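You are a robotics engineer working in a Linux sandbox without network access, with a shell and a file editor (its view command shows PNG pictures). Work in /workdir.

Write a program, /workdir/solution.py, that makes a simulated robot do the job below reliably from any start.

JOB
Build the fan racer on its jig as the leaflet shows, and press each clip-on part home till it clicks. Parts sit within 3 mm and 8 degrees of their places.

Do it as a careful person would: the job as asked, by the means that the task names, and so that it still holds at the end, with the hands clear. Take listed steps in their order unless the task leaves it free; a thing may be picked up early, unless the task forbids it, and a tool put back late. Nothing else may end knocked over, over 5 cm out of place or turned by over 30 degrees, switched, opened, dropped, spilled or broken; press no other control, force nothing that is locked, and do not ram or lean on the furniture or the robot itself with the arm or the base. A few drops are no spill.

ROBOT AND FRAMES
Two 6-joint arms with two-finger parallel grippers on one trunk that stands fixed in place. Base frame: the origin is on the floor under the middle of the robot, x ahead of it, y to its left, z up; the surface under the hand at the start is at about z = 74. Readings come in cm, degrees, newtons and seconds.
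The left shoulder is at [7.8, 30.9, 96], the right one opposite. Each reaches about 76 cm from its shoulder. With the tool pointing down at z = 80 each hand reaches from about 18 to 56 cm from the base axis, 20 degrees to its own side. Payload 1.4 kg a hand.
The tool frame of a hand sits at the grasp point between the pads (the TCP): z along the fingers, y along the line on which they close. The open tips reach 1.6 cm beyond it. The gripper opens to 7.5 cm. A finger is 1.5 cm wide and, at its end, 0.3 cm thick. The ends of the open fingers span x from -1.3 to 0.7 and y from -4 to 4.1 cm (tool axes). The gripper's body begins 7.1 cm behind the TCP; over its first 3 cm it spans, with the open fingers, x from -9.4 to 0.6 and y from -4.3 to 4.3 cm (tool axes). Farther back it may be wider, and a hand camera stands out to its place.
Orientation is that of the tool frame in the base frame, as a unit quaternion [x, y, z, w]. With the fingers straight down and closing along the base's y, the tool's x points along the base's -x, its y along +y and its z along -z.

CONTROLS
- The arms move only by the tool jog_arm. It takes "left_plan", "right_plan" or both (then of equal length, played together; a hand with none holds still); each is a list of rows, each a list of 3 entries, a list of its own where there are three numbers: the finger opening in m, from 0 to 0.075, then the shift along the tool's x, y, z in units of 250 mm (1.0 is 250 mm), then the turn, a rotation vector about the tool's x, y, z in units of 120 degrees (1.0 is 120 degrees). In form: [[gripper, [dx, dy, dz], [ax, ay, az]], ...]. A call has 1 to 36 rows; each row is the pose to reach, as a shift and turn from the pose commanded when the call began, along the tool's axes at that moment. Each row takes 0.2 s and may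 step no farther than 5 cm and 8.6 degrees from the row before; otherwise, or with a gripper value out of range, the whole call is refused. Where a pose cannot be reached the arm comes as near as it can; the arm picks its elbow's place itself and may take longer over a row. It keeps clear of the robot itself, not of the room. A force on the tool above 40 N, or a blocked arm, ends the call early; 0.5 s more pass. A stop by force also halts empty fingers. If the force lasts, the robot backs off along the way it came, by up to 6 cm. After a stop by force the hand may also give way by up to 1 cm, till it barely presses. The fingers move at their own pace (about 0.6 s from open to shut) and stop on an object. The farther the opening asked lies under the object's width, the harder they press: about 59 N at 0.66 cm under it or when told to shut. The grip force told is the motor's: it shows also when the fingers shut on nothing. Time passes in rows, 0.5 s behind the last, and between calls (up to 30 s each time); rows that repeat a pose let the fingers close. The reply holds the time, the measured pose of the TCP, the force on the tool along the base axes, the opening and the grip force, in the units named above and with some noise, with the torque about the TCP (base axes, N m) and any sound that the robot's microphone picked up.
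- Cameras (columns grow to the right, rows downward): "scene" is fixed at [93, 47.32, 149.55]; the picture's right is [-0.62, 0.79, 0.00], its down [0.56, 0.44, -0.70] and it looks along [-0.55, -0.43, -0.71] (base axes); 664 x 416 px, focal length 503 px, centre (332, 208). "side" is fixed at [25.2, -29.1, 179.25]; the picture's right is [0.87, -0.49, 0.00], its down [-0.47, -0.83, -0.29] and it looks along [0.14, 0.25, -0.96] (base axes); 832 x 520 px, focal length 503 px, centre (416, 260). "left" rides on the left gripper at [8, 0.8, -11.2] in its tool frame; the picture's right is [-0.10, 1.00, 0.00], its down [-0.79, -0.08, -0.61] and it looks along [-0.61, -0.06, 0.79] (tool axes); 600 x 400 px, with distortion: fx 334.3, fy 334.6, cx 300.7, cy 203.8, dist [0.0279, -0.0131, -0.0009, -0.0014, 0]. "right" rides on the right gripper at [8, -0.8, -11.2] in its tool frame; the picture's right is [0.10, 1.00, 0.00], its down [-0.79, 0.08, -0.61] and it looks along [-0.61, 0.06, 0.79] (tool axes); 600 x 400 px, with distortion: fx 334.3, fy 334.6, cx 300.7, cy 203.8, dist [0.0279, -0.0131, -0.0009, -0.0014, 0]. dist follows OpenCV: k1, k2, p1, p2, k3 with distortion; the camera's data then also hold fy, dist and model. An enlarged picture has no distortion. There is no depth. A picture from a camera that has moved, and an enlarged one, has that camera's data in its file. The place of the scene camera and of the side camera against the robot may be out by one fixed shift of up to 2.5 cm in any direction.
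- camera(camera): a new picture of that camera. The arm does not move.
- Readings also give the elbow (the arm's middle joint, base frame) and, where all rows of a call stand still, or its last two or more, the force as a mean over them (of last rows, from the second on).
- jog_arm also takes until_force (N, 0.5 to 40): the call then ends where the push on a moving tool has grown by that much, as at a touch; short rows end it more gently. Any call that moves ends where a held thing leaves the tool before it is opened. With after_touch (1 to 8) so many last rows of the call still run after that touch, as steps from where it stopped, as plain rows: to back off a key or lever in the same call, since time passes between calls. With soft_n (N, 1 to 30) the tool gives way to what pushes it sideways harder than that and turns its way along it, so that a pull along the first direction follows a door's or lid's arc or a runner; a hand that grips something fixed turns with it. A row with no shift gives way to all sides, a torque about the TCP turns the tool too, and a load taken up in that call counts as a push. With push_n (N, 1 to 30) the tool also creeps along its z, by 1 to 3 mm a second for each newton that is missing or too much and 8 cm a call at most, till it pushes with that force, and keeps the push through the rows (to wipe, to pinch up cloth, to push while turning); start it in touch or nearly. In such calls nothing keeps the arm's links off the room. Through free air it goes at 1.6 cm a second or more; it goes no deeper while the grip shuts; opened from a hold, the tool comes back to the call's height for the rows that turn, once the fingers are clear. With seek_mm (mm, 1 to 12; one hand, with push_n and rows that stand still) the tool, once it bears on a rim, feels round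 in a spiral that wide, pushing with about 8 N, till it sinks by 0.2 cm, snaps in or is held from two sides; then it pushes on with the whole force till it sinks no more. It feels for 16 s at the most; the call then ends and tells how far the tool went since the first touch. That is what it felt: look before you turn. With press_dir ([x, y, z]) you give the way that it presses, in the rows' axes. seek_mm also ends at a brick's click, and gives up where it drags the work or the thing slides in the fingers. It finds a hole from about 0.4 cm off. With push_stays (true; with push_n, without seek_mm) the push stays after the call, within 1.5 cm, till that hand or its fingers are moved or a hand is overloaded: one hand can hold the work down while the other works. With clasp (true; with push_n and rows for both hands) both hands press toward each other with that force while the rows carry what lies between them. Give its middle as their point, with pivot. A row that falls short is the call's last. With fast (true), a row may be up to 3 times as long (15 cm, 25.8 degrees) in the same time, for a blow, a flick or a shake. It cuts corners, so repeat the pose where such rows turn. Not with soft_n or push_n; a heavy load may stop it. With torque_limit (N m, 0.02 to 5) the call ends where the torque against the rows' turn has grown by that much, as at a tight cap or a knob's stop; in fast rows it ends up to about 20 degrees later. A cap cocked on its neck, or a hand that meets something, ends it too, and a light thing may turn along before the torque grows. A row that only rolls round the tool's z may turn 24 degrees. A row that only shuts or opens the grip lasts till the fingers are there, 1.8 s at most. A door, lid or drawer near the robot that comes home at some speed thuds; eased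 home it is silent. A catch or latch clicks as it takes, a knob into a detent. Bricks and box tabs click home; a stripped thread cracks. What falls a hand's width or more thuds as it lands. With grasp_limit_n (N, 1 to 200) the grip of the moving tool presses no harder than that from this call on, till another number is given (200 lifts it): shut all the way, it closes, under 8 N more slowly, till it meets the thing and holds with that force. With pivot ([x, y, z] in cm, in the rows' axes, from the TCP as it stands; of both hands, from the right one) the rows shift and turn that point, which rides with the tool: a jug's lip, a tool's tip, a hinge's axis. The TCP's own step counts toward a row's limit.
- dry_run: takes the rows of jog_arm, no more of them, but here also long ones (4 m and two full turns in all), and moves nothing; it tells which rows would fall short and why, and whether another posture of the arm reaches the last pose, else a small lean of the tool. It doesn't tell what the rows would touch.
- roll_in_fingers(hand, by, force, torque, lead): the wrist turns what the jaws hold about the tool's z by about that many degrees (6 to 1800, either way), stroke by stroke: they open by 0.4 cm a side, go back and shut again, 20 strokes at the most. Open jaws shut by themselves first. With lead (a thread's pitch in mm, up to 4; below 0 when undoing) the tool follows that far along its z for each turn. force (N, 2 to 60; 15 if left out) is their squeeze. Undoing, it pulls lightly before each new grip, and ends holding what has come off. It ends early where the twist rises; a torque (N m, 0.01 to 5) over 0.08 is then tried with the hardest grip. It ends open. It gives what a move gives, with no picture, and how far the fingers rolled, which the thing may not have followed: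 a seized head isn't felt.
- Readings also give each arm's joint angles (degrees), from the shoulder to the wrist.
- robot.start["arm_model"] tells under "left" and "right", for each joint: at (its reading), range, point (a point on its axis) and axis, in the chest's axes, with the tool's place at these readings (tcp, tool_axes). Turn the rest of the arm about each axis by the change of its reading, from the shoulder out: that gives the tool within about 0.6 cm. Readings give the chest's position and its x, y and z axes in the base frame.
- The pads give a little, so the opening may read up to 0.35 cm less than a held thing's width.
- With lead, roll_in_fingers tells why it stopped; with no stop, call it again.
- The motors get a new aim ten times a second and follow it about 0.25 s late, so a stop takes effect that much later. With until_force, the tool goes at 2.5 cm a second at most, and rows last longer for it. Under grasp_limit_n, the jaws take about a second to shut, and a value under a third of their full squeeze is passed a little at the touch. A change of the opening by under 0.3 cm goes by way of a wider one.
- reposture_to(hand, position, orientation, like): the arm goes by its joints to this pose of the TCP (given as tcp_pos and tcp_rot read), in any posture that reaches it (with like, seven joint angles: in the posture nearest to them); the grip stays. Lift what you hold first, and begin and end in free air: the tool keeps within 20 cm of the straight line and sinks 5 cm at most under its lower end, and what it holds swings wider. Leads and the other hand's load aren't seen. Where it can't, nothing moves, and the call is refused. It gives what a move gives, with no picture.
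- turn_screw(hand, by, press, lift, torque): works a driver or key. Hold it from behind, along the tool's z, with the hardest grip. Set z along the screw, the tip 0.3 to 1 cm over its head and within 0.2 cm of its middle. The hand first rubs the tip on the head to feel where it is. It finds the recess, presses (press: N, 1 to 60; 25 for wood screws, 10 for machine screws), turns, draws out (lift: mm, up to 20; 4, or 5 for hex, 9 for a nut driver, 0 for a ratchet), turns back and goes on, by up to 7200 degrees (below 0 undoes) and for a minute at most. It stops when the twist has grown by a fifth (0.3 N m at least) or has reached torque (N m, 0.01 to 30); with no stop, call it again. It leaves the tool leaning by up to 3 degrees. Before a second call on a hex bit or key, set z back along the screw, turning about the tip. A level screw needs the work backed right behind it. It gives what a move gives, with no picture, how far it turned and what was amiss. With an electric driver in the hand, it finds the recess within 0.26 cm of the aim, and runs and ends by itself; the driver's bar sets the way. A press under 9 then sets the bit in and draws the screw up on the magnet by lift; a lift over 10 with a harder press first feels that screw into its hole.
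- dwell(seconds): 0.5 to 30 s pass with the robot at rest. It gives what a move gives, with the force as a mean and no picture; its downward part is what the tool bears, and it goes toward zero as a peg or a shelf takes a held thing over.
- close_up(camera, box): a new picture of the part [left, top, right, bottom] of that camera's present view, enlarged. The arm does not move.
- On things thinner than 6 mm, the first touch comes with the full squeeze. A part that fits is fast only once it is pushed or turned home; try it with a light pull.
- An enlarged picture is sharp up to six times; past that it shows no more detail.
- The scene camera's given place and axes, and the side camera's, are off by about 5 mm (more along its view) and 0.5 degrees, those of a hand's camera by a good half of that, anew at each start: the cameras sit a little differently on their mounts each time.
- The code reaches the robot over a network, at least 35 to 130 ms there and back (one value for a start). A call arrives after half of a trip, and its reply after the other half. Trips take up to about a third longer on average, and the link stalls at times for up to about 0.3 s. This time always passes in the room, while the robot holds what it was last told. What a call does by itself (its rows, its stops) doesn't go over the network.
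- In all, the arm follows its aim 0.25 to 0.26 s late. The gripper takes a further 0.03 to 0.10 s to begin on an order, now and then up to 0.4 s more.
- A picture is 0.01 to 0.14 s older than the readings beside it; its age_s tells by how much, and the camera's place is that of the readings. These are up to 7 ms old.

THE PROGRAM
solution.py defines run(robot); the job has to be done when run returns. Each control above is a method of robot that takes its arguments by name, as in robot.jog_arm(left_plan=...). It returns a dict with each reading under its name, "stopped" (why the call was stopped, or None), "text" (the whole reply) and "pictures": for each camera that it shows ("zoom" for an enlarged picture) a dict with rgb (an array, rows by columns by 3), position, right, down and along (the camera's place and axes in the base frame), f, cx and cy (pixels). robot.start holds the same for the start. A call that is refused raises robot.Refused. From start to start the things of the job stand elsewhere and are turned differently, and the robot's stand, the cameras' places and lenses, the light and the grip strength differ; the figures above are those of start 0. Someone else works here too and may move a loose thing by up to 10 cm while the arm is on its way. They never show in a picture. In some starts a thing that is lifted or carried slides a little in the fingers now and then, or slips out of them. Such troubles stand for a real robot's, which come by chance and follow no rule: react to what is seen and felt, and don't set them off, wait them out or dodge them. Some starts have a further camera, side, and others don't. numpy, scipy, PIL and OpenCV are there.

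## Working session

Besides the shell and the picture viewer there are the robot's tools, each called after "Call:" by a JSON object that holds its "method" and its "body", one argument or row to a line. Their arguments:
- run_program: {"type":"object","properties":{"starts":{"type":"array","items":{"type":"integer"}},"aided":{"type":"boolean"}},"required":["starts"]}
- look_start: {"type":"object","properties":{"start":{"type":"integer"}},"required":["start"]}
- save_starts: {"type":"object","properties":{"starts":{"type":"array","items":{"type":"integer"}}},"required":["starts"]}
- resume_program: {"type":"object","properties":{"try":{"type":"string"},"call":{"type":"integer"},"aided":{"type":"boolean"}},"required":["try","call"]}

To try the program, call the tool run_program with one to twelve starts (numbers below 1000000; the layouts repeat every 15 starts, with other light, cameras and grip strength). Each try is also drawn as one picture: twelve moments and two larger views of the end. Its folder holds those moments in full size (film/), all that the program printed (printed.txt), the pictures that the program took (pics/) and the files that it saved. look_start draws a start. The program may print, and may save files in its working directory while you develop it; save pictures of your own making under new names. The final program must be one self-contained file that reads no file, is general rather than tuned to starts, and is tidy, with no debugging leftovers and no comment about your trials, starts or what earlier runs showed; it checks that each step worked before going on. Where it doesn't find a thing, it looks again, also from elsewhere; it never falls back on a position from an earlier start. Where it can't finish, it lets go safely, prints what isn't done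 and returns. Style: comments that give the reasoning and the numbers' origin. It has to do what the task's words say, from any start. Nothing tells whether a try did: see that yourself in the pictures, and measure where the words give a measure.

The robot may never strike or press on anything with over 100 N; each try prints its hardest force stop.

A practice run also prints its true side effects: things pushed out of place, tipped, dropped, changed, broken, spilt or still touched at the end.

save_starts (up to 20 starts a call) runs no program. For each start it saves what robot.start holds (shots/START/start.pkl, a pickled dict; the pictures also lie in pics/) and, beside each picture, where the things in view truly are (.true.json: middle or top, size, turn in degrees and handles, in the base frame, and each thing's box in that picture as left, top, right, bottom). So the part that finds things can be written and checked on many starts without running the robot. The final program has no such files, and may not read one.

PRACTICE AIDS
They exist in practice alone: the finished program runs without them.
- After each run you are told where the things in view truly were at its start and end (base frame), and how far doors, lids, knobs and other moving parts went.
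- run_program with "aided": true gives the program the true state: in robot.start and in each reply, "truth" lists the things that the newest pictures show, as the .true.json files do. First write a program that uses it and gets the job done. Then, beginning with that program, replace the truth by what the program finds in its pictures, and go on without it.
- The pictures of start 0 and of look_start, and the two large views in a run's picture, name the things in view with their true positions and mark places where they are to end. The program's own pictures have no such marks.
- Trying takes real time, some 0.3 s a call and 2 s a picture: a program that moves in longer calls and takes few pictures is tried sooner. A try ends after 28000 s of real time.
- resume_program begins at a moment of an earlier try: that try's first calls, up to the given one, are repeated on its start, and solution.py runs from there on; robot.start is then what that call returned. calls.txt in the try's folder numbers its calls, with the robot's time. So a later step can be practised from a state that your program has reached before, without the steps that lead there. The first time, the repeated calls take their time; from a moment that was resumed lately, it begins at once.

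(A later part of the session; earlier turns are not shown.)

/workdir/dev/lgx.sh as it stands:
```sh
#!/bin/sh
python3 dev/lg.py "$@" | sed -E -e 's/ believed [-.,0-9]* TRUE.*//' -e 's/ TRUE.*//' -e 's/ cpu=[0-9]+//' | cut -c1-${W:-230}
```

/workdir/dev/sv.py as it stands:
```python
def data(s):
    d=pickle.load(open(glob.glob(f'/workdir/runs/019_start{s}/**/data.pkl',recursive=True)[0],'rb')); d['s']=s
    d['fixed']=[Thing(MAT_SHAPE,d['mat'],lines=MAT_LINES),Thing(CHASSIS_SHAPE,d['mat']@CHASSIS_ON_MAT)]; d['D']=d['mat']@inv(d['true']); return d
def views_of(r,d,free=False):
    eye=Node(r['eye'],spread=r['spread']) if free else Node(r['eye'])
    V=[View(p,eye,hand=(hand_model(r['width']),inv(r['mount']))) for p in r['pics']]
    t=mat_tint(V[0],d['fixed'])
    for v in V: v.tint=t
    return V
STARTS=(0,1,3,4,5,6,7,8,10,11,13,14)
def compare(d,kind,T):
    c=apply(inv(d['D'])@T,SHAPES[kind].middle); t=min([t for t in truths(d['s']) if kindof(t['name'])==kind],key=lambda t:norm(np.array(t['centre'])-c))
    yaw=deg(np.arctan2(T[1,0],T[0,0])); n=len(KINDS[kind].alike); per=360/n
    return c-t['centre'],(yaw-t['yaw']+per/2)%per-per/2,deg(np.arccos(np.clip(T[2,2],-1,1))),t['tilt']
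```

```bash
cd /workdir && cat src/h_job.py
```

```text
# ---------------------------------------------------------------------------------------------
# The hands' work on one part: taking it, carrying it, and setting it down or in.
# ---------------------------------------------------------------------------------------------
GIVE = 0.027        # cm that the readings run ahead of the tool for each newton that it bears


class Hands(Bench):
    def __init__(self, robot):
        super().__init__(robot)
        self.grasp = self.first_hold = self.width = None
        self.jostled = False

    def one(self, kind):
        return next(part for part in self.parts if part.kind == kind)

    @property
    def clips_due(self):
        return sum(part.step is not None and KINDS[part.kind].clips for part in self.parts)

    def lying(self, part, cm, degrees):
        """The belief that a part lies about where it was seen; if that is flat, it has the height of what is under it."""
        T = part.node.T
        lowest = apply(T, part.shape.hull)[:, 2].min()
        level = min((MAT_Z, TABLE_Z), key=lambda z: abs(z - lowest))
        side = np.abs(T[2, :3]).argmax()
        if abs(T[2, side]) < 0.9985 or abs(lowest - level) > 0.25:
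            return Node(T, spread=spread_of(degrees, cm))
        T = pose(aligning(T[:3, side] * np.sign(T[2, side]), EZ) @ T[:3, :3], T[:3, 3])
        T[2, 3] += level - apply(T, part.shape.hull)[:, 2].min()
        return Node(T, spread=spread_of((0.4, 0.4, degrees), (cm, cm, 0.025)))

    def opening_round(self, part, tool, width, least):
        """An opening that puts the fingers about half way between a part and whatever is beside it."""
        spares = np.arange(0.1, 2.05, 0.1)
        clear = self.space(part).clearance(gripper_points(np.array([tool] * len(spares)), width + 2 * spares, 0)[0], 1)
        room = spares[np.logical_and.accumulate(clear > min(clear[0], 0) - 0.05)].max()
        return min(width + 2 * max(0.55 * room + 0.05, least), WIDEST)

    def take(self, route):
        """Grips a part as the route has it, measuring it twice on the way there and once more in the fingers."""
        cost, arm, self.grasp = route.start
        part, width, kind, planned = route.part, route.grasps.width[self.grasp], route.kind, route.part.node.T
        tool = inv(planned) @ route.first_stance
        stance = lambda back: kind.rolled_as(part.node.T, planned) @ tool @ shift(*back * BACK)
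        arm.opening = self.opening_round(part, stance(0), width, route.TAKING_SPARE)
        self.log(f" take {arm.side} cost {cost:.1f} w {width:.2f}/{arm.opening:.1f} weak {route.grasps.weakness[self.grasp]:.1f} tilt {deg(np.arccos(-(planned @ tool)[2, 2])):.0f}", end="")  #D
        self.travel(arm, stance(6.5))
        part.sure = False
        for back, cm, degrees in ((2.5, 0.25, 4), (0, 0.12, 2)):
            support = self.measure(part, self.lying(part, cm, degrees))
            cm, degrees = kind.off(part.node.T, planned)
            self.log(f" [{support:.2f} {cm:.2f} {degrees:.0f}]", end="")  #D
            if support < 0.17 or cm > 0.7 or degrees > 12:
                raise Trouble(f"the {part.kind} doesn't lie as it did")
            self.check(arm.move(stance(back), 2.5 if back else 1.0))
        off = arm.settle(stance(0), stance(0)[:3, :3] @ BACK, 0.12)
        # Gently at first, so that a part that slips out isn't shot away; 0.8 cm under its width gives the full squeeze.
        for newtons in (10, 200):
            self.check(arm.grip(width - 0.8 - kind.tabs, grasp_limit_n=newtons))
            self.log(f" g{arm.width}/{arm.reply[arm.side + '_grasp_force']:.0f}", end="")  #D
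        self.log(f" off {off:.2f}", end="")  #D
        short = width - 0.12 - arm.width        # the pads give by 0.12 cm
        if not -0.4 < short < 0.4 + kind.tabs:
            route.grasps.blame(self.grasp)
            raise Trouble(f"the fingers didn't shut on the {part.kind} as they should")
        arm.flex.unsettle(0.1)
        shoved = 0.12 + 0.4 * abs(short)
        support = self.measure(part, Node(part.node.T, spread=spread_of(2.5, (shoved, shoved, 0.05))))
        # From here on the part's frame is that of the look-alike which was gripped.
        part.node = Node(kind.rolled_as(part.node.T, planned) @ route.facing)
        self.held, self.width, self.jostled = part, arm.width, False
        self.hold = self.first_hold = inv(arm.tool @ arm.eye) @ part.node.T
        self.log(f" sup {support:.2f} in hand", self.show(gap(route.grasps.tool[self.grasp], inv(arm.eye @ self.hold))), self.shots)  #D

    def stance(self, goal):
        """The tool's pose that puts the held part at a goal."""
        return goal @ inv(self.arm.eye @ self.hold)

    def shifted_to(self, goal):
        """The same, but with the tool's axes kept: in a stretched arm the least turn costs the joints a long way."""
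        return moved(self.arm.tool, goal[:3, 3] - (self.arm.tool @ self.arm.eye @ self.hold)[:3, 3])

    def felt(self, goal):
        """Where the arm's readings put the held part, in the frame of a goal."""
        return (inv(goal) @ self.arm.tool @ self.arm.eye @ self.hold)[:3, 3]

    def look_held(self):
        """Finds the hand's place and the part's in the hand. Returns whether the part has slid in the fingers.

        One camera tells distance poorly, so along its line of sight the part is believed to be as it was gripped,
        when the ground told its height. If it slides, it does so downward, and turns about the line between the pads.
        A turn alone is easily seen where there is none, so it is believed only once the part has met something."""
        arm, part, view = self.arm, self.held, self.hand_view()
        views, start, fits = [view, self.closer(view, part.centre, part.shape.radius + 1.0)], view.eye.T, []
        sight, down, across = unit(self.first_hold[:3, 3]), start[2, :3], arm.eye[1, :3]
        steady = spread_of(1.0, (0.07, 0.07, 0.03), aligning(EZ, sight))
        sliding = spread_of(2.0, 0.12) + spread_of(0, (0, 0, 0.5), aligning(EZ, down)) + spread_of((0, 0, 12), 0, aligning(EZ, across))
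        part.weight = 1.0
        for spread, reaches in ((steady, (0.3, 0.15, 0.08, 0.06)), (sliding, (1.0, 0.6, 0.3, 0.15, 0.08, 0.06))):
            view.eye.T, part.node = start, Node(start @ self.hold, 100, 100)
            fit = Fit(views, self.things, reaches, Tie(view.eye, part.node, self.first_hold, spread))
            hold = KINDS[part.kind].rolled_as(inv(view.eye.T) @ part.node.T, self.first_hold)
            fits.append((fit.support(part)[0], hold, view.eye.T, view.eye.spread, fit))
            cm, degrees = apart(hold, self.first_hold)
            if fits[0][0] > 0.4 and cm < 0.13 and degrees < 2.5:
                break
        aside = norm(np.cross(apply(hold, part.shape.middle) - apply(self.first_hold, part.shape.middle), sight))
        slid = fits[-1][0] > fits[0][0] + 0.03 and (aside > 0.16 or (cm > 0.2 or degrees > 3) and (self.jostled or fits[0][0] < 0.25))
        if len(fits) > 1 and not slid and (cm > 0.2 or degrees > 3): self.log(f" (noslid {fits[0][0]:.2f}>{fits[1][0]:.2f} {cm:.2f} {degrees:.0f})", end="")  #D
        support, self.hold, view.eye.T, view.eye.spread, fit = fits[-1 if slid else 0]
        part.node, part.weight = Node(view.eye.T @ self.hold), 0
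        self.watch(fit, views)  #D
        arm.flex.learn(view.slopes, view.eye)
        self.log(f" h{support:.2f}", end="")  #D
        if slid:
            self.log(f" SLID {fits[0][0]:.2f}", self.show(gap(inv(arm.eye @ self.hold), inv(arm.eye @ self.first_hold))), self.shots)  #D
            self.first_hold = self.hold
        if support < 0.12:
            raise Trouble(f"the {part.kind} isn't in the fingers as it was")
        return slid

    def let_go(self):
        """Opens the fingers as far as there is room, and draws them back."""
        arm, part, tool = self.arm, self.held, self.arm.tool
        opening = self.opening_round(part, tool, arm.width + 0.12, Route.PUTTING_SPARE)
        part.node, part.sure, self.held = Node(tool @ arm.eye @ self.hold), False, None
        arm.grip(opening)
        self.log(f" open +{(opening - self.width) / 2:.2f} jump %.2f,%.2f,%.2f" % tuple((inv(tool) @ arm.tool)[:3, 3]), end="")  #D
        self.check(arm.move(tool @ shift(*4.5 * BACK), 1.0))

    def set_down(self, goal):
        part = self.held
        self.arm.move(self.stance(moved(goal, -0.1 * EZ)), 1.0)
        self.let_go()
        part.node = Node(goal)
        support = self.measure(part, self.lying(part, 0.2, 4))
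        cm, degrees = KINDS[part.kind].off(part.node.T, goal)
        self.log(f" set down at {apply(inv(self.mat), goal[:3, 3]).round()} tilt {deg(np.arccos(min(goal[2, 2], 1))):.0f} sup {support:.2f}", self.show(gap(part.node.T, goal)), self.shots)  #D
        part.sure = support > 0.33 and cm < 0.4 and degrees < 6 and goal[2, 2] > 0.999

    def line_up(self, goal, snaps):
        """Brings the held part to a pose (a function, since what it is to meet is measured anew at each look),
        till it is seen within a millimetre of it. It is turned only higher up, and not at all once it has snapped in."""
        arm = self.arm
        self.check(arm.move(self.stance(goal() @ shift(0, 0, 0.4))))
        self.look_held()
        for _ in range(4):
            if apart(self.stance(goal()), arm.tool)[1] > 0.8:
                self.check(arm.move(self.stance(goal() @ shift(0, 0, 0.5))))
            tool = self.shifted_to(goal())
            self.check(arm.move(tool))
            if self.robot.snaps == snaps:
                arm.settle(tool, goal()[:3, 2], 0.06, (arm.eye @ self.hold)[:3, 3])
            if self.robot.snaps > snaps:
                return
            self.look_held()
            self.log(" (%.2f,%.2f)" % tuple(self.felt(goal())[:2]), end="")  #D
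            if norm(self.felt(goal())[:2]) < 0.09:
                return

    def press(self, goal, snaps):
        """Bears on the held part ever harder, till it clicks or is low enough to be let go; or till it shows that it
        stands on something, or slides away. The clips take at 5 N or less, and more only pops those beside them."""
        arm, kind, force = self.arm, KINDS[self.held.kind], 0
        for harder in (3, 6, 10, None):
            height = self.felt(goal)[2] + GIVE * force
            self.log(f" F{force}:%.2f,%.2f,{height:.2f}" % tuple(self.felt(goal)[:2]), end="")  #D
            clicked = self.robot.clicks > self.clips_due or self.robot.snaps > snaps and height < kind.lead - 0.25
            home = kind.clips and clicked or (kind.drop or not kind.clips) and height < 0.2 + kind.drop
            stuck = force >= 6 and height > (kind.lead - 0.3 if kind.clips else 0)
            if home or stuck or height < -0.4 or harder is None or arm.reply["stopped"]:
                break
            force = harder
            arm.push(-force * goal[:3, 2], apply(goal, (0, 0, 0.4)))
        if home and kind.snug:
            force = 4
            arm.push(kind.snug * goal[:3, 0] - force * goal[:3, 2], apply(goal, (0, 0, 0.4)))
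            self.log(" snug %.2f,%.2f,%.2f" % tuple(self.felt(goal)), end="")  #D
        if force or arm.reply["stopped"]:
            arm.push(np.zeros(3), goal[:3, 3])
            arm.flex.unsettle(0.1)
        return home or kind.clips and self.robot.snaps > snaps and height < kind.lead - 0.25

    def insert(self, goal):
        """Feels the held part into its seat and lets go of it there. A peg finds its hole from about 1.5 mm off;
        after each miss the next try aims at the place that is then the likeliest.

        A clip that takes while it is held tears at what it sits on. So one that may be let go early is, and is
        pressed home afterwards."""
        arm, part, kind = self.arm, self.held, KINDS[self.held.kind]
        spots = np.mgrid[-10:11, -10:11].reshape(2, -1).T * 0.05
        catch = lambda aim, blur: 1 / (1 + np.exp((norm(spots - aim, axis=-1) - 0.15) / blur))
        odds, aim = (1 + (norm(spots, axis=1) / 0.28) ** 2) ** -3.0, np.zeros(2)
        for _ in range(6):
            self.log(f"  in {aim}", end="")  #D
            snaps = self.robot.snaps
            self.line_up(lambda: goal() @ shift(*aim, kind.lead + 0.25), snaps)
            if self.robot.snaps == snaps:
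                arm.move(self.shifted_to(goal() @ shift(*aim, kind.clips * kind.drop or -0.1)), 0.5)
            tried, self.jostled = self.felt(goal())[:2], True
            home = self.press(goal(), snaps)
            self.log(" HOME" if home else " miss", self.shots)  #D
            if home:
                self.let_go()
                part.node, part.clipped = Node(goal()), kind.clips and self.robot.snaps > snaps
                return True
            odds *= (1 - 0.7 * catch(aim, 0.03)) * (1 - 0.6 * catch(tried, 0.03))
            aim = spots[(catch(spots[:, None], 0.05) @ odds).argmax()]
            self.check(arm.move(self.shifted_to(goal() @ shift(*self.felt(goal())[:2], kind.lead + 0.6)), 0.7))
        self.check(arm.move(self.stance(goal() @ shift(0, 0, 4))))
        return False

    def plan_touch(self, part, arms, dislike=lambda tools: 0):
        """The best way to rest the shut fingertips on the top of a part that sits on the car: an arm, its tool's
        pose and the point touched; None if there is no way. Only leans that an arm can take there are weighed."""
        T, space, options = part.node.T, self.space(part), []
        top = apply(T, (0, 0, part.shape.hull[:, 2].max() + 0.5))
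        top[2] = max(top[2], space.height(top) + 0.5)
        trials = shift(*top) @ PRODDING_LINES[PRODDING_LINES[:, :3, 2] @ T[:3, 2] < -0.3] @ shift(0, 0, -TIP)
        for arm in arms:
            axes = trials[np.isfinite(stance_costs(arm, space, trials, 0, 0, 0 * EZ)), :3, :3]
            tools, points, costs = touches(part.shape, T[:3, :3].T @ axes)
            tools, points = T @ tools, apply(T, points)
            bare = np.flatnonzero(space.height(points) < points[:, 2])
            tools, points, costs = (a[bare[np.argsort(costs[bare])[:15000]]] for a in (tools, points, costs))
            costs += stance_costs(arm, space, tools, 0, 0, 3 * T[:3, 2]) + dislike(tools) + (arm is not self.arm)
            if np.isfinite(costs).any():
                options.append((costs.min(), arm, tools[costs.argmin()], points[costs.argmin()]))
        plan = min(options, key=lambda option: option[0], default=None)
        if plan: self.log(f" touch {part.kind} {plan[1].side} {plan[0]:.1f} at", apply(inv(T), plan[3]).round(1), "z", (plan[2][:3, 2] @ self.car[:3, :3]).round(1), end="")  #D
        return plan and plan[1:]

    def touch(self, tool, back):
        """Brings the shut fingertips from 3 cm back to a pose in which they rest on something."""
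        for stand_off in (1.0, 0.5):
            self.look()
            self.check(self.arm.move(moved(tool, stand_off * back)))
        self.arm.settle(moved(tool, 0.5 * back), back, 0.1)
        self.check(self.arm.move(moved(tool, -0.1 * back), 0.4))
        self.log(" %.2f,%.2f,%.2f" % tuple((self.arm.tool[:3, 3] - tool[:3, 3]) @ self.car[:3, :3]), end="")  #D

    @contextmanager
    def steadying(self, part, stance):
        """A push on the propeller would tip the pylon off its pegs. So while one hand works on it, at about
        some stance, the other one bears down on the clamp, leaning in from the car's front."""
        worker, held, plan = self.arm, self.held, None
        helper = next(arm for arm in self.arms if arm is not worker)
        if part.kind == "propeller":
            self.hands = [Thing(hand_model(worker.width), stance, 0)]
            plan = self.plan_touch(self.one("clamp"), [helper], lambda tools: 6 * np.abs(tools[:, :3, 2] @ self.car[:3, 0] - 0.6))
        try:
            if plan:
                self.arm, self.held, helper.opening = helper, None, 0.0
                try:
                    self.swing(helper, moved(plan[1], 3 * EZ), self.space())
                    self.touch(plan[1], EZ)
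                    for force in (5, 11):
                        if apart(helper.tool, plan[1])[0] < 0.7:        # else it has slid off
                            helper.push(-force * EZ, plan[2])
                        self.log(" %.2f,%.2f,%.2f" % tuple((helper.tool[:3, 3] - plan[1][:3, 3]) @ self.car[:3, :3]), end="")  #D
                    self.log(" holds", helper.force, self.shots)  #D
                finally:
                    self.arm, self.held = worker, held
            self.hands = [Thing(hand_model(0), helper.tool, 0)] * bool(plan)
            yield
        finally:
            self.hands = []
            if plan:
                helper.note(max(worker.reply, helper.reply, key=lambda reply: reply["time"]))
                self.log(" helper %.2f,%.2f,%.2f" % tuple((helper.tool[:3, 3] - plan[1][:3, 3]) @ self.car[:3, :3]), helper.force, end="")  #D
                helper.push(np.zeros(3), plan[2])
                helper.move(moved(helper.tool, 3 * EZ), 1.0)

    def prod(self, part, forces):
        """Presses a part that sits in its seat home with the shut fingertips. A clip takes only if the part itself is pressed."""
        plan, seat, snaps = self.plan_touch(part, self.arms), part.node.T, self.robot.snaps
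        if not plan:
            self.log(" no way to prod", part.kind)  #D
            return
        arm, tool, point = plan
        arm.opening = 0.0
        self.travel(arm, moved(tool, 3 * seat[:3, 2]))
        with self.steadying(part, tool):
            self.touch(tool, seat[:3, 2])
            for force in forces:
                if self.robot.clicks >= self.clips_due or arm.reply["stopped"] or apart(arm.tool, tool)[0] > 0.7:
                    break
                arm.push(force * unit(apply(seat, -3 * EZ) - point), point)
                self.log(f" F{force}:%.2f,%.2f,%.2f" % tuple((arm.tool[:3, 3] - tool[:3, 3]) @ self.car[:3, :3]), end="")  #D
            arm.push(np.zeros(3), point)
            self.check(arm.move(moved(arm.tool, 3 * seat[:3, 2]), 1.0))
        part.clipped |= self.robot.snaps > snaps
        self.log("", self.shots)  #D

    def recover(self):
        """Gets the hand clear after a step has gone wrong. A part that has left the fingers lies about under them;
        one that has clicked is let go where it is."""
        arm, part = self.arm, self.held
        if part and arm.width < arm.opening + min(0.3, self.width / 2):
            self.held, part.sure = None, False
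            part.node = Node(arm.tool @ arm.eye @ self.hold)
            part.node = Node(moved(part.node.T, (MAT_Z + 1 - part.centre[2]) * EZ))
        elif part and self.robot.clicks > self.clips_due:
            self.held, part.sure = None, False
        if self.held:
            arm.move(moved(arm.tool, 2 * (self.car[:3, 0] if part.kind == "propeller" else EZ)))
        else:
            if arm.width > arm.opening + 0.2:       # the fingers press on something
                arm.grip(arm.width + 1.0)
            arm.move(arm.tool @ shift(*4 * BACK * (arm.tool[2, 3] < MAT_Z + 10)), 1.0)
```

```bash
cd /workdir && cat src/i_run.py; cat dev/dbg.py
```

```text
# ---------------------------------------------------------------------------------------------
# The job
# ---------------------------------------------------------------------------------------------
class Job(Hands):
    def __init__(self, robot):
        super().__init__(robot)
        self.grasps_of, self.searches = cache(Grasps), 0
        self.taken_by = self.taken_from = self.trouble = None

    def begin(self):
        """A fixed camera tells roughly where the mat is; all else is seen from the hands."""
        pictures = self.robot.start["pictures"]
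        fixed = [camera for camera in ("scene", "side") if camera in pictures]
        self.lay_out(max((find_mat(pictures[camera]) for camera in fixed), key=lambda pair: pair[0])[1])
        space = self.space(unknown=apply(self.mat, [(-20, -48, 0), (22, 48, 0)]))
        for arm in self.arms[::-1]:
            self.calibrate(arm, space)
        self.survey(self.mat[:3, 3], 100)
        self.lost.clear()

    def seat(self, step):
        """The propeller goes on the shaft, wherever the motor has come to lie in its tray; all else has its place on the chassis."""
        kind, seat = STEPS[step]
        if kind != "propeller":
            return self.car @ seat
        motor = self.one("motor")
        return motor.node.T @ inv(STEPS[motor.step][1]) @ seat

    def loose(self, kind):
        """The loose parts of a kind. One that was lost is looked for near its last place, and then all over the table."""
        while self.lost:
            point = self.lost.pop()
            if self.missing():
                self.survey(point, 13)
        if not any(part.kind == kind and part.step is None for part in self.parts) and self.searches < 4:
            self.searches += 1
            self.parts = [part for part in self.parts if part.sure or part.step is not None]     # one may have been taken for another
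            self.survey(self.mat[:3, 3], 100)
        found = [part for part in self.parts if part.kind == kind and part.step is None]
        if not found:
            self.shunned.clear()
            raise Trouble(f"no {kind} is to be found")
        return found

    def route(self, part, seat, *without, keep_from=()):
        return Route(self.arms, self.space(part, *without), self.mat, part, self.grasps_of(part.kind), seat, keep_from)

    def put_aside(self, route):
        """The route of a loose part that had better be put aside before the one of this route is taken, if there is one."""
        part, seat = route.part, route.seat
        ends = [part.centre, seat[:3, 3]]
        distance = lambda other: norm(ends - other.centre, axis=1).min() - other.shape.radius
        near = sorted((other for other in self.parts if other is not part and other.step is None and distance(other) < 9), key=distance)
        free = route.start[0] > 17 and near and self.route(part, seat, *near)
        if not free or not free.start[0] < route.start[0] - 8:
            return None
        other = min(near[:4], key=lambda other: min(self.route(part, seat, other).start[0], 1000) + distance(other) / 10)
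        self.log(" aside", other.kind)  #D
        if not other.sure:
            self.inspect(other)
        body = apply(free.first_stance, BULK_POINTS.mean(0) * (1, 1, 0.7))
        return self.route(other, self.car @ next(T for kind, T in STEPS if kind == other.kind), keep_from=[*ends, body])

    def carry(self, step=None):
        """Brings the held part to the seat of a step, or else to a place on the mat; tells whether it is home."""
        arm, part, route = self.arm, self.held, self.taken_by
        for _ in range(5):
            plan = route.goal(arm, self.stance(np.eye(4)), self.grasp, step is not None)
            goal, at_seat = plan or (self.taken_from, False)
            self.travel(arm, self.stance(goal @ shift(0, 0, 4) if at_seat else moved(goal, 3 * EZ)))
            if self.look_held():
                continue
            if not at_seat:
                self.set_down(goal)
                return False
            spin = inv(route.seat) @ goal
            with self.steadying(part, self.stance(goal)):
                if self.insert(lambda: self.seat(step) @ spin):
                    return True
            route.grasps.blame(self.grasp)
            step = None
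        raise Trouble(f"the {part.kind} keeps sliding in the fingers")

    def fetch(self, route, step=None):
        self.take(route)
        self.taken_by, self.taken_from = route, route.part.node.T
        self.check(self.arm.move(moved(self.arm.tool, 4 * EZ)))
        return self.carry(step)

    def empty_hand(self):
        """Sets down what is still held after a mishap; if that fails too, where it was taken from, and unseen."""
        if self.held and not self.guarded(self.carry) and self.held:
            self.travel(self.arm, self.stance(moved(self.taken_from, 3 * EZ)))
            self.look()
            self.set_down(self.taken_from)

    def gauge(self, part, seat):
        """Measures a part that lies in its bay from three sides, as one view doesn't tell a tilt of two degrees."""
        views, part.node = [], Node(seat)
        for _ in range(3):
            view = self.look_at(part.centre, part.shape.radius, views)
            views.append(self.closer(view, part.centre, part.shape.radius + 0.8))
            views[-1].eye = Node(view.eye.T, 0.05, 0.1)
        part.node, part.weight = Node(seat, spread=spread_of((1, 3, 3), (0.2, 0.12, 0.15), seat[:3, :3])), 1.0
        fit = Fit(views, self.things, (0.5, 0.25, 0.12, 0.06))
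        self.watch(fit, views)  #D
        self.log(f" gauge {fit.support(part)[0]:.2f}", self.show(gap(inv(seat) @ part.node.T, np.eye(4))), self.shots)  #D
        part.node, part.weight = Node(part.node.T), 0
        return fit.support(part)[0]

    def accept(self, part, step):
        """Takes a part as done if it is seen in its seat. Pegs and cradles leave it no way to be a little off;
        in a bay, one end may rest on the rim. One that has clicked serves as a landmark from then on."""
        kind, seat = KINDS[part.kind], self.seat(step)
        seat = min(seat @ kind.spins, key=lambda T: apart(T, part.node.T)[1])
        cm, degrees = kind.off(part.node.T, seat)
        self.log(f" accept {cm:.2f} {degrees:.1f}", self.show(gap(inv(seat) @ part.node.T, np.eye(4))), self.shots)  #D
        fine = cm < 0.55 and degrees < 10 or part.clipped and self.robot.clicks > self.clips_due
        if fine and kind.snug:
            seen = self.gauge(part, seat) > 0.2
            heights = apply(inv(seat) @ part.node.T, (2 * EX, -2 * EX))[:, 2]
            fine = seen and heights.max() < 0.16 and np.ptp(heights) < 0.13
        if fine:
            part.step = step
            part.node, part.weight = Node(seat if kind.clips else part.node.T), 0.5 * kind.clips
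        return fine

    def mend(self, step):
        """Sees to it that as many clips hold as there are parts with one. The ear doesn't tell which one has popped.
        First come those that never clicked, then what the step's part sits on, then those nearest to it; the
        propeller late, as pressing it takes both hands. All are pressed lightly before any is pressed hard."""
        clipping = [part for part in self.parts if part.step is not None and KINDS[part.kind].clips]
        host, point = KINDS[STEPS[step][0]].host, self.seat(step)[:3, 3]
        clipping.sort(key=lambda part: (part.clipped, part.kind != host, norm(part.node.T[:3, 3] - point) + 6 * (part.kind == "propeller")))
        for part, hard in [(part, False) for part in clipping[:3]] + [(part, part.kind not in ("lamp", "propeller")) for part in clipping]:
            if self.robot.clicks < self.clips_due:
                self.prod(part, (4, 8, 12) if hard else (3, 6))
        for part in clipping:       # one may have come off its pegs
            if self.robot.clicks < self.clips_due:
                step, part.step, part.weight, part.clipped = part.step, None, 0, False
                self.inspect(part)
                self.accept(part, step)

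    def attempt(self, step):
        """One go at a step: it may get the part to its seat, or only nearer to that."""
        kind = STEPS[step][0]
        if kind == "propeller":     # the clamp may have shifted the motor; the looks with the propeller in hand refine this
            motor = self.one("motor")
            if not motor.node.free:
                self.gauge(motor, self.seat(motor.step))
                motor.node, motor.weight = Node(motor.node.T, spread=spread_of(0.5, 0.04)), 1.0
        candidates, seat = self.loose(kind), self.seat(step)
        part = candidates[0]
        if len(candidates) > 1:
            part = min(candidates, key=lambda p: min(self.route(p, seat).start[0], 1000) * (norm(p.centre - seat[:3, 3]) > 2.5))
        if not part.sure:
            self.inspect(part)
            if self.lost or norm(part.node.T[:3, 3] - seat[:3, 3]) < 0.55 and self.accept(part, step):
                return
        part.clipped = False
        route = self.route(part, seat)
        route = self.put_aside(route) or route
        if not np.isfinite(route.start[0]):
            self.swivel(route)
        elif self.fetch(route, step if route.part is part else None):
            support = self.measure(part, Node(part.node.T, 0.15, 2))
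            self.log(f" end {support:.2f}", end="")  #D
            if support > 0.2 or self.robot.clicks > self.clips_due:
                self.accept(part, step)

    def swivel(self, route):
        """Where no grasp fits a part as it lies, one may fit askew; the closing fingers then turn it their way."""
        part, T = route.part, route.part.node.T
        part.sure, centre, options = False, part.centre, []
        for degrees in (15, -15, 30, -30):
            part.node = Node(shift(*centre) @ turn(EZ, degrees) @ shift(*-centre) @ T)
            askew = self.route(part, route.seat)
            if np.isfinite(askew.start[0]):
                options.append((askew.start[0] + abs(degrees) / 5, askew.start[1], askew.first_stance, askew.grasps.width[askew.start[2]]))
        part.node = Node(T)
        if not options:
            raise Trouble(f"the {part.kind} can't be gripped where it lies")
        _, arm, tool, width = min(options, key=lambda option: option[0])
        self.log(" swivel", arm.side, [round(o[0]) for o in options])  #D
        arm.opening = wide = self.opening_round(part, tool, width, 0.9)
        self.travel(arm, tool @ shift(*6.5 * BACK))
        for back in (2.5, 0):
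            self.look()
            self.check(arm.move(tool @ shift(*back * BACK), 1.0))
        arm.grip(width - 0.3, grasp_limit_n=10)
        arm.grip(wide)
        self.check(arm.move(tool @ shift(*4.5 * BACK), 1.0))

    def guarded(self, action, *arguments):
        """Tells whether an action went without a mishap; after one, the hand is got clear."""
        try:
            action(*arguments)
            return True
        except (Trouble, self.robot.refused) as trouble:
            self.log(" TROUBLE", trouble, self.shots)  #D
            self.trouble = trouble
        with suppress(self.robot.refused):
            self.recover()
        return False

    @property
    def left(self):
        return [step for step in range(len(STEPS)) if all(part.step != step for part in self.parts)]

    @property
    def done(self):
        return not self.left and self.robot.clicks >= self.clips_due

    def work(self):
        """Goes at the first step that isn't done, again and again; twelve goes at one step are the most."""
        goes, step = [0] * len(STEPS), 0
        while goes[step] < 12 and not self.done:
            if self.guarded(self.empty_hand) and self.guarded(self.mend, step) and self.left and self.robot.clicks >= self.clips_due:
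                step = self.left[0]
                if not goes[step]: self.log(f"STEP {step} {STEPS[step][0]} t={self.arm.reply['time']:.0f} cpu={time.process_time():.0f}")  #D
                self.guarded(self.attempt, step)
            goes[step] += 1

    def leave(self):
        self.empty_hand()
        for arm in self.arms:
            self.park(arm, self.space())


def run(robot):
    job = Job(robot)
    if any(job.guarded(job.begin) for _ in range(3)):
        job.work()
    if not any(job.guarded(job.leave) for _ in range(3)) and job.held:
        job.arm.grip(WIDEST)
    if job.done:
        print("The fan racer is built.")
        return
    print("Not fitted:", ", ".join(STEPS[step][0] for step in job.left) or "nothing")
    print(f"{job.robot.clicks} of {job.clips_due} fitted clips are home. The last mishap: {job.trouble}")

import pickle,traceback
np.set_printoptions(suppress=True,precision=2,linewidth=170)
def _draw(view,fit):
    im=np.ascontiguousarray(np.clip(view.rgb[...,::-1],0,255).astype(np.uint8))
    for m in (fit.marks if fit else []):
        if m.view is view:
            px=view.pixels(apply(m.thing.node.T,m.points))
            for p,a in zip(px,m.agreed):
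                c=(0,255,0) if a>.4 else (0,255,255) if a>.1 else (0,0,255)
                cv2.circle(im,tuple(int(v) for v in np.round((p-.5)*8)),5,c,-1,cv2.LINE_AA,3)
    return np.ascontiguousarray(im[::-1,::-1]) if view.hand is not None else im
def _watch(self,fit,views,first=0):
    self.shots+=not first
    for k,v in enumerate(views): cv2.imwrite(f'w{self.shots:03d}_{k+first}.jpg',_draw(v,fit),[cv2.IMWRITE_JPEG_QUALITY,85])
def LOG(*a,**k):
    with open('log.txt','a') as f: print(*a,file=f,**k)
Bench.watch,Bench.shots,Bench.log=_watch,0,staticmethod(LOG)
Bench.show=lambda self,g:"%.1f,%.1f,%.1f° %.2f,%.2f,%.2f"%(*deg(g[:3]),*g[3:])
_run=run
def run(robot):
    try: _run(robot)
    except Exception: LOG(traceback.format_exc()); print(traceback.format_exc()[-300:])
    LOG('END cpu',time.process_time())
# ---- dev abort
class Abort(BaseException): pass
LIMIT=[1900]
_getattr=Listener.__getattr__
def _ga(self,control):
    f=_getattr(self,control)
    def call(**a):
        r=f(**a)
        if 'truth' in r: TRUTH[:]=r['truth']
        if r.get('time',0)>LIMIT[0]: raise Abort()
        return r
    return call
TRUTH=[]
Listener.__getattr__=_ga
_run2=run
def run(robot):
    try: _run2(robot)
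    except Abort: LOG('ABORT'); print('abort')
def truth(self,*names):
    out=[]
    for t in TRUTH:
        if any(n in t['name'] for n in names):
            out.append("%s %.2f,%.2f,%.2f t%s y%s"%(t['name'].split()[-1],*apply(inv(self.car),t['centre']),t['tilt'],t['yaw']))
    LOG(' TRUE',*out,sep=' | ')
def truth(self,*names):
    out=[]
    for t in TRUTH:
        p=apply(inv(self.car),t['centre'])
        if any(n in t['name'] for n in names) and abs(p[1])<6 and abs(p[0])<17:
            out.append("%s %.2f,%.2f,%.2f t%s y%s"%(t['name'].split()[-1][:4],*p,t['tilt'],t['yaw']))
    if out: LOG(' TRUE',*out,sep=' | ')
_accept=Job.accept
def _acc(self,part,step):
    r=_accept(self,part,step); truth(self,*((part.kind[:5],) if not 10<step<14 else ('pylon','motor','clamp','prop'))); return r
Job.accept=_acc
```

```bash
cd /workdir && cat dev/lgy.sh dev/fake.py dev/t37.py; ls runs | tail -25; for s in 38 36; do echo "== $s"; W=230 dev/lgy.sh 027_start$s 0 20 40; done
```

```text
#!/bin/sh
# compact log: RUN from to max
W=${W:-200} dev/lgx.sh "$@" | grep -v '^ inspect.*2 views sup \.[3-9]' | grep -v '^ *$' | sed -E 's/ g[0-9.]*\/[0-9]* g/ g/; s/ in hand [^ ]* / ih /; s/ accept (\S+ \S+) .*/ accept \1/; s/ open \S+ jump / jump /'
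class Fake:
    Refused=KeyError
    def __init__(s,n): s.start=pickle.load(open(f'/workdir/shots/{n}/start.pkl','rb'))
def fakebench(n,cls=None):
    b=(cls or Job)(Fake(n)); b.lay_out(matpose(n)); return b
def teleport(arm,T): arm.joints=arm.flex.angles(T)
exec(open('dev/lib.py').read()); exec(open('dev/fake.py').read())
W={**pickle.load(open('dev/founda.pkl','rb')),**pickle.load(open('dev/foundb.pkl','rb'))}
D=pickle.load(open('dev/riva.pkl','rb'))+pickle.load(open('dev/rivb.pkl','rb')); exec(open('dev/sv.py').read())
Bench.log=staticmethod(lambda *a,**k:None); G=cache(Grasps)
for s in map(int,sys.argv[1:]):
    b=fakebench(s); b.grasps_of=G; M=b.mat; t0=time.time(); out=[]
    b.leaflet=M@W[s][0] if s in W else M@shift(21,0,-1.2); g=b.ground()
    for t in truths(s):
        k=kindof(t['name']); T=tpose(t,M)
        if t['tilt'] and k not in('motor','propeller') and s in W:
            T=min((M@X for kk,X in W[s][1] if kk==k),key=lambda X:norm(X[:3,3]-T[:3,3])); d=data(s)
            for ss,kk,R,_ in D:
                if ss==s and kk==k:
                    r=max(R,key=lambda r:r['A']-.15*r['N']); X=inv(d['D'])@r['T']
                    if norm(X[:3,3]-T[:3,3])<4: T=X
            if (s,k)==(10,'strap'): T=shift(*t['centre'])@turn(EZ,3)@turn(EY,90)@shift(0,0,-1.07)
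        elif t['tilt'] and k not in('motor','propeller'): T=moved(T,-g.clearance(apply(T,SHAPES[k].hull),0)*EZ)
        b.parts.append(Part(k,KINDS[k].righted(T))); b.parts[-1].sure=True
    for step,(k,_) in enumerate(STEPS):
        o=''; t1=time.time()
        for hop in range(5):
            seat=b.seat(step); c=[p for p in b.parts if p.kind==k and p.step is None]
            part=min(c,key=lambda p:b.route(p,seat).start[0]) if len(c)>1 else c[0]; route=b.route(part,seat); mine=part
            r2=b.put_aside(route)
            if r2: o+='(%.0f %s aside)'%(route.start[0],r2.part.kind); route=r2; part=r2.part
            cost,arm,n=route.start; o+='%s%.0f'%(arm.side[0],cost)
            if not np.isfinite(cost):
                o+='!!(take %.0f seat %.0f)'%tuple(min(c.min() for c in x.values()) for x in(route.taking,route.seating))
                T=part.node.T; ce=part.centre; op=[]
                for dg in (15,-15,30,-30):
                    part.node=Node(shift(*ce)@turn(EZ,dg)@shift(*-ce)@T); op.append((b.route(part,seat).start[0]+abs(dg)/5,part.node))
                o+=str([round(c) if c<1e9 else None for c,_ in op]); c,part.node=min(op,key=lambda x:x[0])
                if c<1e9: continue
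                break
            if k in('motor','battery'): o+='w%.1f'%route.grasps.width[n]
            goal,fin=route.goal(arm,route.grasps.tool[n],n)
            if fin: break
            o+='>' if goal[2,2]>.999 else '>t%.0f>'%deg(np.arccos(goal[2,2]))
            down=resting(part.shape,-goal[2,:3]) if goal[2,2]<.999 else -EZ; T=pose(aligning(goal[:3,:3]@down,-EZ)@goal[:3,:3],goal[:3,3]); T[2,3]+=MAT_Z-apply(T,part.shape.hull)[:,2].min(); part.node=Node(T)
        mine.node,mine.step=Node(seat),step; out.append(k[:4]+':'+o+('[%.0fs]'%(time.time()-t1) if time.time()-t1>9 else ''))
    print(s,'x%.0f'%b.car[0,3],'%.0fs'%(time.time()-t0),*out,flush=True)
024_start6
024_start7
024_start8
024_start9
025_start8
026_start30
026_start31
026_start32
026_start33
026_start34
026_start35
026_start37
026_start38
026_start40
026_start41
026_start43
026_start44
027_start30
027_start34
027_start35
027_start36
027_start38
027_start39
027_start40
027_start42
== 38
STEP 0 wheels t=82
 take left cost 7.6 w 3.72/6.0 weak 2.6 tilt 12 [.47 .20 1] [.46 .33 1] SET 1 [-.16 -.05  .8 ] RLX [-.67 -.09  1.66] GRP [-.55 -.08  1.72] g3.14/8 GRP [-.55 -.08  1.72] g3.08/20 off .28 TR fingers didn't shut on the wheels as they
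 take left cost 7.0 w 3.72/6.0 weak 2.4 tilt 31 [.33 .18 0] [.34 .21 1] SET 0 [-.34 -.14  .8 ] GRP [-.12 -.25  .88] g3.7/11 GRP [-.11 -.23  .88] g3.64/56 off .23 sup .36 ih .04,.38,-.97 28
 VIS [-.11 -.25  .86]
 in (.21,-.17) (.13,-.21) (noslid .48>.50 .27 4) (.38,-.27) (noslid .48>.50 .40 7) (.18,-.23) F0:.29,-.11,1.80 F3:.26,-.39,1.84 F6:.04,-.98,1.72 miss 34
 in SLID .34 -13.6,-.0,.0° .02,.52,.11 35
 (.34,-.31) (.18,-.09) (.17,-.06) (noslid .54>.55 .22 4) (.10,-.12) F0:.10,-.12,2.16 F3:-.08,-.64,2.27 F6:-.18,-.89,2.26 miss 39
  in [-.1  .1] (noslid .56>.58 .33 6) (noslid .53>.55 .38 7) (.23,-.14) SLID .52 -9.9,-.0,-.0° -.01,.37,-.05 42
 (.18,-.30) SLID .49 -5.9,-.0,.1° 0,.17,.02 43
 (.09,-.20) (.03,-.05) F0:-.08,.03,1.00 F3:-.14,-.09,.79 F6:-.11,-.13,.47 miss 44
  in [.15 .15] (.10,-.04) (.09,-.05) (-.04,-.16) (-.01,-.23) F0:.14,-.09,1.27 F3:.10,-.20,1.45 F6:.09,-.21,1.41 miss 49
  in [-.15 -.15] SLID .20 -.1,-.0,-.1° -.15,-.26,1.07 51
 (.11,.35) SLID .22 -1.1,-.0,.7° -.15,-.28,1.24 52
 (.12,.32) SLID .19 -1.0,-.0,.5° -.20,-.21,1.04 53
 (.12,.27)ABORT
== 36
STEP 0 wheels t=116
 take left cost 6.8 w 3.72/6.0 weak 2.4 tilt 29 [.42 .15 2] [.43 .14 1] SET 1 [-.08 -.03  .02] RLX [-.1  -.02  .05] GRP [-.1  -.02  .04] g3.7/15 GRP [-.1  -.03  .02] g3.65/58 off .09 sup .41 ih .03,.18,-.11 27
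 VIS [-.05  .02  .03]
 in (.05,.03) F0:0,0,-.10 HOME 30
 BEFORE [49.52 -2.48 77.1 ] jump .18,.09,.14 end .51 accept .13 1.1
STEP 1 wheels t=177
 take left cost 8.2 w 3.72/5.6 weak 3.0 tilt 25 [.44 .07 0] [.46 .11 1] SET 0 [-1.22 -.03  2.51] GRP [-1.34 -.04  2.34] g2.88/0 GRP [-1.34 -.05  2.33] g2.88/0 off 1.01 TR fingers didn't shut on the wheels as they should 35
   (astray) [ -.02   4.12 134.42  28.79  -2.93  33.1 ] [ -.71  10.89 134.47  21.6   -1.91  32.44]
 take left cost 11.2 w 3.72/5.4 weak 2.8 tilt 47   (astray) [ 24.61  -1.45 152.79   5.18 -29.5    6.24] [ 31.09  -6.37 159.44  -1.8  -39.43  21.38]
   (astray) [ 24.64  -1.41 152.88   5.06 -29.52   6.27] [ 31.15  -6.33 159.48  -1.82 -39.57  21.37]
 TR left arm doesn't get where it is sent 37
 take left cost 11.2 w 3.72/5.4 weak 2.8 tilt 47   (astray) [ 30.19  -6.81 153.37   9.72 -34.72  15.45] [ 31.15  -4.43 159.48  -1.82 -39.57  21.37]
   (astray) [ 29.95  -6.85 153.52   9.73 -34.52  15.3 ] [ 31.15  -4.43 159.48  -1.82 -39.57  21.37]
 TR left arm doesn't get where it is sent 37
 take left cost 11.2 w 3.72/5.4 weak 2.8 tilt 47   (astray) [ 32.73  -9.4  154.03  11.59 -37.43  20.99] [ 30.41  -4.43 159.48  -1.82 -39.57  20.88]
   (astray) [ 32.68  -9.21 154.22  11.39 -37.3   20.91] [ 30.41  -4.43 159.48  -1.82 -39.57  21.37]
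 TR left arm doesn't get where it is sent 37
 take left cost 11.2 w 3.72/5.4 weak 2.8 tilt 47   (astray) [ 34.38 -10.27 153.84  12.92 -38.81  23.77] [ 30.41  -4.43 159.48  -1.82 -38.61  20.52]
   (astray) [ 34.36 -10.06 154.37  12.45 -38.85  23.59] [ 30.41  -4.43 159.48  -1.82 -39.57  20.52]
 TR left arm doesn't get where it is sent 37
 take left cost 11.2 w 3.72/5.4 weak 2.8 tilt 47   (astray) [ 35.31 -10.18 153.85  13.3  -40.07  25.69] [ 30.41  -4.43 159.48  -1.82 -38.61  20.52]
   (astray) [ 35.37 -10.17 154.04  13.11 -39.9   25.55] [ 30.41  -4.43 159.48  -1.82 -38.61  20.52]
 TR left arm doesn't get where it is sent 37
 take left cost 11.2 w 3.72/5.4 weak 2.8 tilt 47   (astray) [ 36.2   -9.97 153.47  14.15 -40.81  27.05] [ 30.41  -4.43 159.48  -1.82 -38.61  20.52]
   (astray) [ 36.22  -9.98 153.67  14.12 -40.83  26.99] [ 30.41  -4.43 159.48  -1.82 -38.61  20.52]
 TR left arm doesn't get where it is sent 37
 take left cost 11.2 w 3.72/5.4 weak 2.8 tilt 47   (astray) [ 36.21 -10.44 153.79  14.27 -40.84  27.41] [ 30.41  -4.43 159.48  -1.82 -38.61  20.52]
   (astray) [ 36.33 -10.25 153.89  14.09 -40.78  27.34] [ 30.41  -4.43 159.48  -1.82 -38.61  20.52]
 TR left arm doesn't get where it is sent 37
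 take left cost 11.2 w 3.72/5.4 weak 2.8 tilt 47   (astray) [ 36.66 -10.49 153.81  14.68 -41.08  27.84] [ 30.41  -4.43 159.48  -1.82 -38.61  20.52]
   (astray) [ 36.47 -10.57 154.08  14.69 -40.79  27.65] [ 30.41  -4.43 159.48  -1.82 -38.61  20.52]
 TR left arm doesn't get where it is sent 37
 take left cost 11.2 w 3.72/5.4 weak 2.8 tilt 47   (astray) [ 36.41 -10.85 153.75  14.9  -40.8   28.07] [ 30.41  -4.43 159.48  -1.82 -38.61  20.52]
   (astray) [ 36.34 -10.62 153.91  15.   -40.6   28.1 ] [ 30.41  -4.43 159.48  -1.82 -38.61  20.52]
 TR left arm doesn't get where it is sent 37
 take left cost 11.2 w 3.72/5.4 weak 2.8 tilt 47   (astray) [ 36.08 -10.57 153.77  14.3  -40.72  27.39] [ 30.41  -4.43 159.48  -1.82 -38.61  20.52]
   (astray) [ 36.14 -10.2  153.9   14.28 -40.7   27.39] [ 30.41  -4.43 159.48  -1.82 -38.61  20.52]
```

```bash
cd /workdir && cat dev/t47.py dev/t48.py dev/x10.py | head -150
```

```text
exec(open('dev/lib.py').read())
import re,collections
P=sum((pickle.load(open(f,'rb')) for f in sorted(glob.glob('/workdir/runs/027_*/probe.pkl'))),[])
S=[]; c=collections.Counter()
for side,way,t in P:
    m=re.search(r'short: row ([\d, ]+) \(row (\d+): ([^;]*); short by ([\d.]+) cm and ([\d.]+)',t)
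    if not m:
        c[t[:40]]+=1; S.append((side,way,None,None,0)); continue
    rows=[int(x) for x in m[1].split(',')]; c[m[3]]+=1
    S.append((side,way,rows,m[3],int(m[2]),float(m[4])))
if __name__=='__main__':
    print(c)
    print([t for _,_,t in P if 'short' in t and 'meet' not in t][:2])
    far=[(round(w[-1,2],1),r is not None and why[:12]) for s,w,r,why,*_ in S if w[-1,2]<28.1 and 'other' not in (why or '')]; print(sorted(far)[::3])
    for s,w,r,why,*x in [x for x in S if x[3] and 'body' in x[3]][:25]:
        j=w[r[0]-1]; T=forward(s,j)[0]; m=np.array([1,SIDES[s],1])
        print(s[0],r[0],len(r),j.round(),'wr',(apply(T,-WRIST_TO_TCP)*m).round(),'cam',(apply(T,(8,0,-11.2))*m).round(),'tcp',(T[:3,3]*m).round())
__name__='x'; exec(open('dev/t47.py').read())
from scipy.optimize import differential_evolution
J=[];Y=[];SD=[]
for s,w,r,why,*x in S:
    if r is None: idx=[(29,0),(24,0)]
    elif 'body' in why: idx=[(r[0]-1,1),(r[0]-2,0),(r[0]-4,0)]+[(min(r[0]+1,r[-1]-1),1)]
    else: idx=[(max(r[0]-3,0),0)]
    for i,y in idx: J.append(w[i]); Y.append(y); SD.append(s)
J=np.array(J);Y=np.array(Y);SD=np.array(SD)
T=np.array([forward(s,j)[0] for s,j in zip(SD,J)]); sg=np.array([SIDES[s] for s in SD])
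pts=lambda p:(T[:,:3,:3]@np.array(p,float).T).swapaxes(1,2)+T[:,None,:3,3]
wr=pts([-WRIST_TO_TCP])[:,0]
az=rad(J[:,0]); out=np.c_[np.cos(az),np.sin(az),0*az]; tw=lambda a:np.sin(rad(a))[:,None]*out+np.cos(rad(a))[:,None]*EZ
link=tw(J[:,1:4].sum(1)); pit=wr-7.4*link; sh=np.c_[6+0*az,30*sg,96+0*az]; el=sh+2*out+26.4*tw(J[:,1])
G=dict(cam=pts([(8.3,0,-11.5)]),wrist=wr[:,None],pit=pit[:,None],mot=pts([(-4.4,0,-13),(-4.4,0,-9)]),body=pts([(x,y,-9) for x in(-8,-1) for y in (-4,4)]),fore=np.stack([pit+(el-pit)*k for k in(.3,.6)],1))
def dbox(P,lo,hi): return norm(np.maximum(np.maximum(lo-P,P-hi),0),axis=-1).min(1)
def dseg(P,a,b):
    a,b=a[:,None],b[:,None]; t=np.clip(((P-a)*(b-a)).sum(-1)/((b-a)**2).sum(-1),0,1); return norm(P-a-t[...,None]*(b-a),axis=-1).min(1)
names=list(G)
def feats(p):
    xm,zt,yh,mx,mr,br,ur=p[:7]; rs=p[7:]
    F={}
    for n,r in zip(names,rs):
        P=G[n]; F[n,'beam']=dbox(P,np.array([-9,-yh,zt-6]),np.array([xm,yh,zt]))-r
        F[n,'mast']=norm(P[...,:2]-(mx,0),axis=-1).min(1)-r-mr
        if n in('cam','body','mot'):
            F[n,'base']=dseg(P,sh-8*EZ,sh)-r-br; F[n,'upper']=dseg(P,sh,el)-r-ur
    return F
def loss(p):
    d=np.min(list(feats(p).values()),0); return np.minimum(np.maximum((2*Y-1)*d+.2,0),2).mean()
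r=differential_evolution(loss,[(12,18),(86,95),(38,50),(-3,8),(2,10),(2,9),(1,8)]+[(0,9)]*6,seed=0,maxiter=120,popsize=8,tol=0)
print(r.fun,r.x.round(1),names); F=feats(r.x); K=list(F); A=np.array(list(F.values())); d=A.min(0)
print('pos',Y.sum(),'missed by>',[(d[Y==1]>k).sum() for k in(0,1,2,3)],'false by>',[(d[Y==0]<-k).sum() for k in(0,1,2)],collections.Counter(K[k] for k in A.argmin(0)[(Y==1)&(d<1)]))
for i in np.flatnonzero((Y==1)&(d>1.5))[:14]: print(SD[i][0],J[i].round(),d[i].round(1),K[A[:,i].argmin()],'wr',wr[i].round(),'cam',G['cam'][i,0].round())

LIMIT[0]=430
def probe(robot):
    rng=np.random.default_rng(int(abs(robot.start['left_tcp_pos'][0])*1000+abs(robot.start['right_tcp_pos'][1])*100)); out=[]
    for side in SIDES:
        arm=Arm(robot,side); A=arm.pose_in(robot.start); n=0
        while n<45:
            far=n>=39
            T=rng.choice(SIGHT_LINES).copy(); T[:3,3]=rng.uniform((22,-30,75),(70 if far else 45,48,92))*(1,SIDES[side],1)
            j=inverse(side,T); w=apply(T,-WRIST_TO_TCP); c=apply(T,(8,0,-11.2))
            if far:
                if not(14.5<j[2]<28 and leeway(j+(0,0,20,0,0,0))>0): continue
            elif leeway(j)<0 or (w[0]>24 and c[0]>19): continue
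            n+=1
            way=arm.joints+(j-arm.joints)*np.linspace(0,1,31)[1:,None]
            plan=[[.075,(D[:3,3]/25).tolist(),(deg(logr(D))/120).tolist()] for D in inv(A)@forward(side,way)[0]]
            try: text=robot.dry_run(**{side+'_plan':plan})['text']
            except robot.Refused as e: text='REFUSED '+str(e)
            out.append((side,way,text))
    pickle.dump(out,open('probe.pkl','wb'))
_grip=Arm.grip; _settle=Arm.settle; N=[0]; GOAL=[None]
def _s(self,goal,back,within,*a,**k):
    r=_settle(self,goal,back,within,*a,**k)
    if within==0.12:
        GOAL[0]=goal; N[0]+=1; LOG(' SET',N[0]%2,(self.tool-goal)[:3,3],end='')
        if N[0]%2: self.push(np.zeros(3),goal[:3,3],1); LOG(' RLX',(self.tool-goal)[:3,3],end='')
    return r
def _g(self,opening,**o):
    r=_grip(self,opening,**o)
    if o: LOG(' GRP',(self.tool-GOAL[0])[:3,3],end='')
    return r
Arm.settle,Arm.grip=_s,_g
_take=Hands.take
def _t(self,route):
    _take(self,route); LOG(' VIS',(self.arm.tool-GOAL[0])[:3,3]); 
Hands.take=_t
_lg=Hands.let_go
def _l(self):
    arm=self.arm; a=arm.tool; LOG(' BEFORE',(a@arm.eye@self.hold)[:3,3],end=''); _lg(self)
Hands.let_go=_l
_sd=Hands.set_down
def _d(self,goal):
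    LOG(' GOAL',goal[:3,3],end=''); _sd(self,goal)
Hands.set_down=_d
_run3=run
def run(robot):
    probe(robot); _run3(robot)
```

```bash
cd /workdir && cat dev/w.py; ls runs/027_start38 | head -20; grep -n "" runs/027_start38/calls.txt | sed -n '1,3p;150,175p' | cut -c1-220; python3 dev/w.py 027_start38 3 560 23 24 25 26 27 28
```

```text
import sys,glob,cv2
sys.path.insert(0,'/workdir/dev'); from mont import mont
a=sys.argv[1:]; d=f'/workdir/runs/{a[0]}'; cols,w=int(a[1]),int(a[2]); ims=[]
for x in a[3:]:
    n,k=(x.split('.')+['1'])[:2]; f=glob.glob(f'{d}/**/w{int(n):03d}_{k}.jpg',recursive=True) or glob.glob(f'{d}/**/w{int(n):03d}_0.jpg',recursive=True)
    ims.append(cv2.imread(f[0]))
mont(ims,cols,w,w*2//3,labels=a[3:])
calls.txt
film
film.png
log.txt
pics
printed.txt
probe.pkl
solution.py
w001_0.jpg
w002_0.jpg
w003_0.jpg
w004_0.jpg
w005_0.jpg
w006_0.jpg
w007_0.jpg
w008_0.jpg
w009_0.jpg
w010_0.jpg
w011_0.jpg
w012_0.jpg
1:1 0.1 s dry_run
2:2 0.1 s dry_run
3:3 0.2 s dry_run
150:150 117.8 s jog_arm
151:151 119.3 s jog_arm
152:152 120.9 s jog_arm
153:153 122.7 s jog_arm
154:154 123.4 s jog_arm
155:155 125.8 s jog_arm
156:156 126.6 s jog_arm
157:157 128.5 s jog_arm
158:158 132.6 s jog_arm
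159:159 132.6 s close_up
160:160 132.8 s close_up
161:161 138.7 s jog_arm
162:162 138.7 s close_up
163:163 138.9 s close_up
164:164 145.4 s jog_arm
165:165 145.5 s close_up
166:166 145.6 s close_up
167:167 147.5 s jog_arm
168:168 147.6 s close_up
169:169 147.7 s close_up
170:170 149.6 s jog_arm
171:171 151.2 s jog_arm
172:172 152.9 s jog_arm
173:173 154.4 s jog_arm
174:174 156.0 s jog_arm
175:175 157.6 s jog_arm
```

```bash
cd /workdir && python3 dev/w.py 027_start38 3 520 23.0 24.0 25.0 26.0 27.0 28.0 && echo ok
```

```text
ok
```

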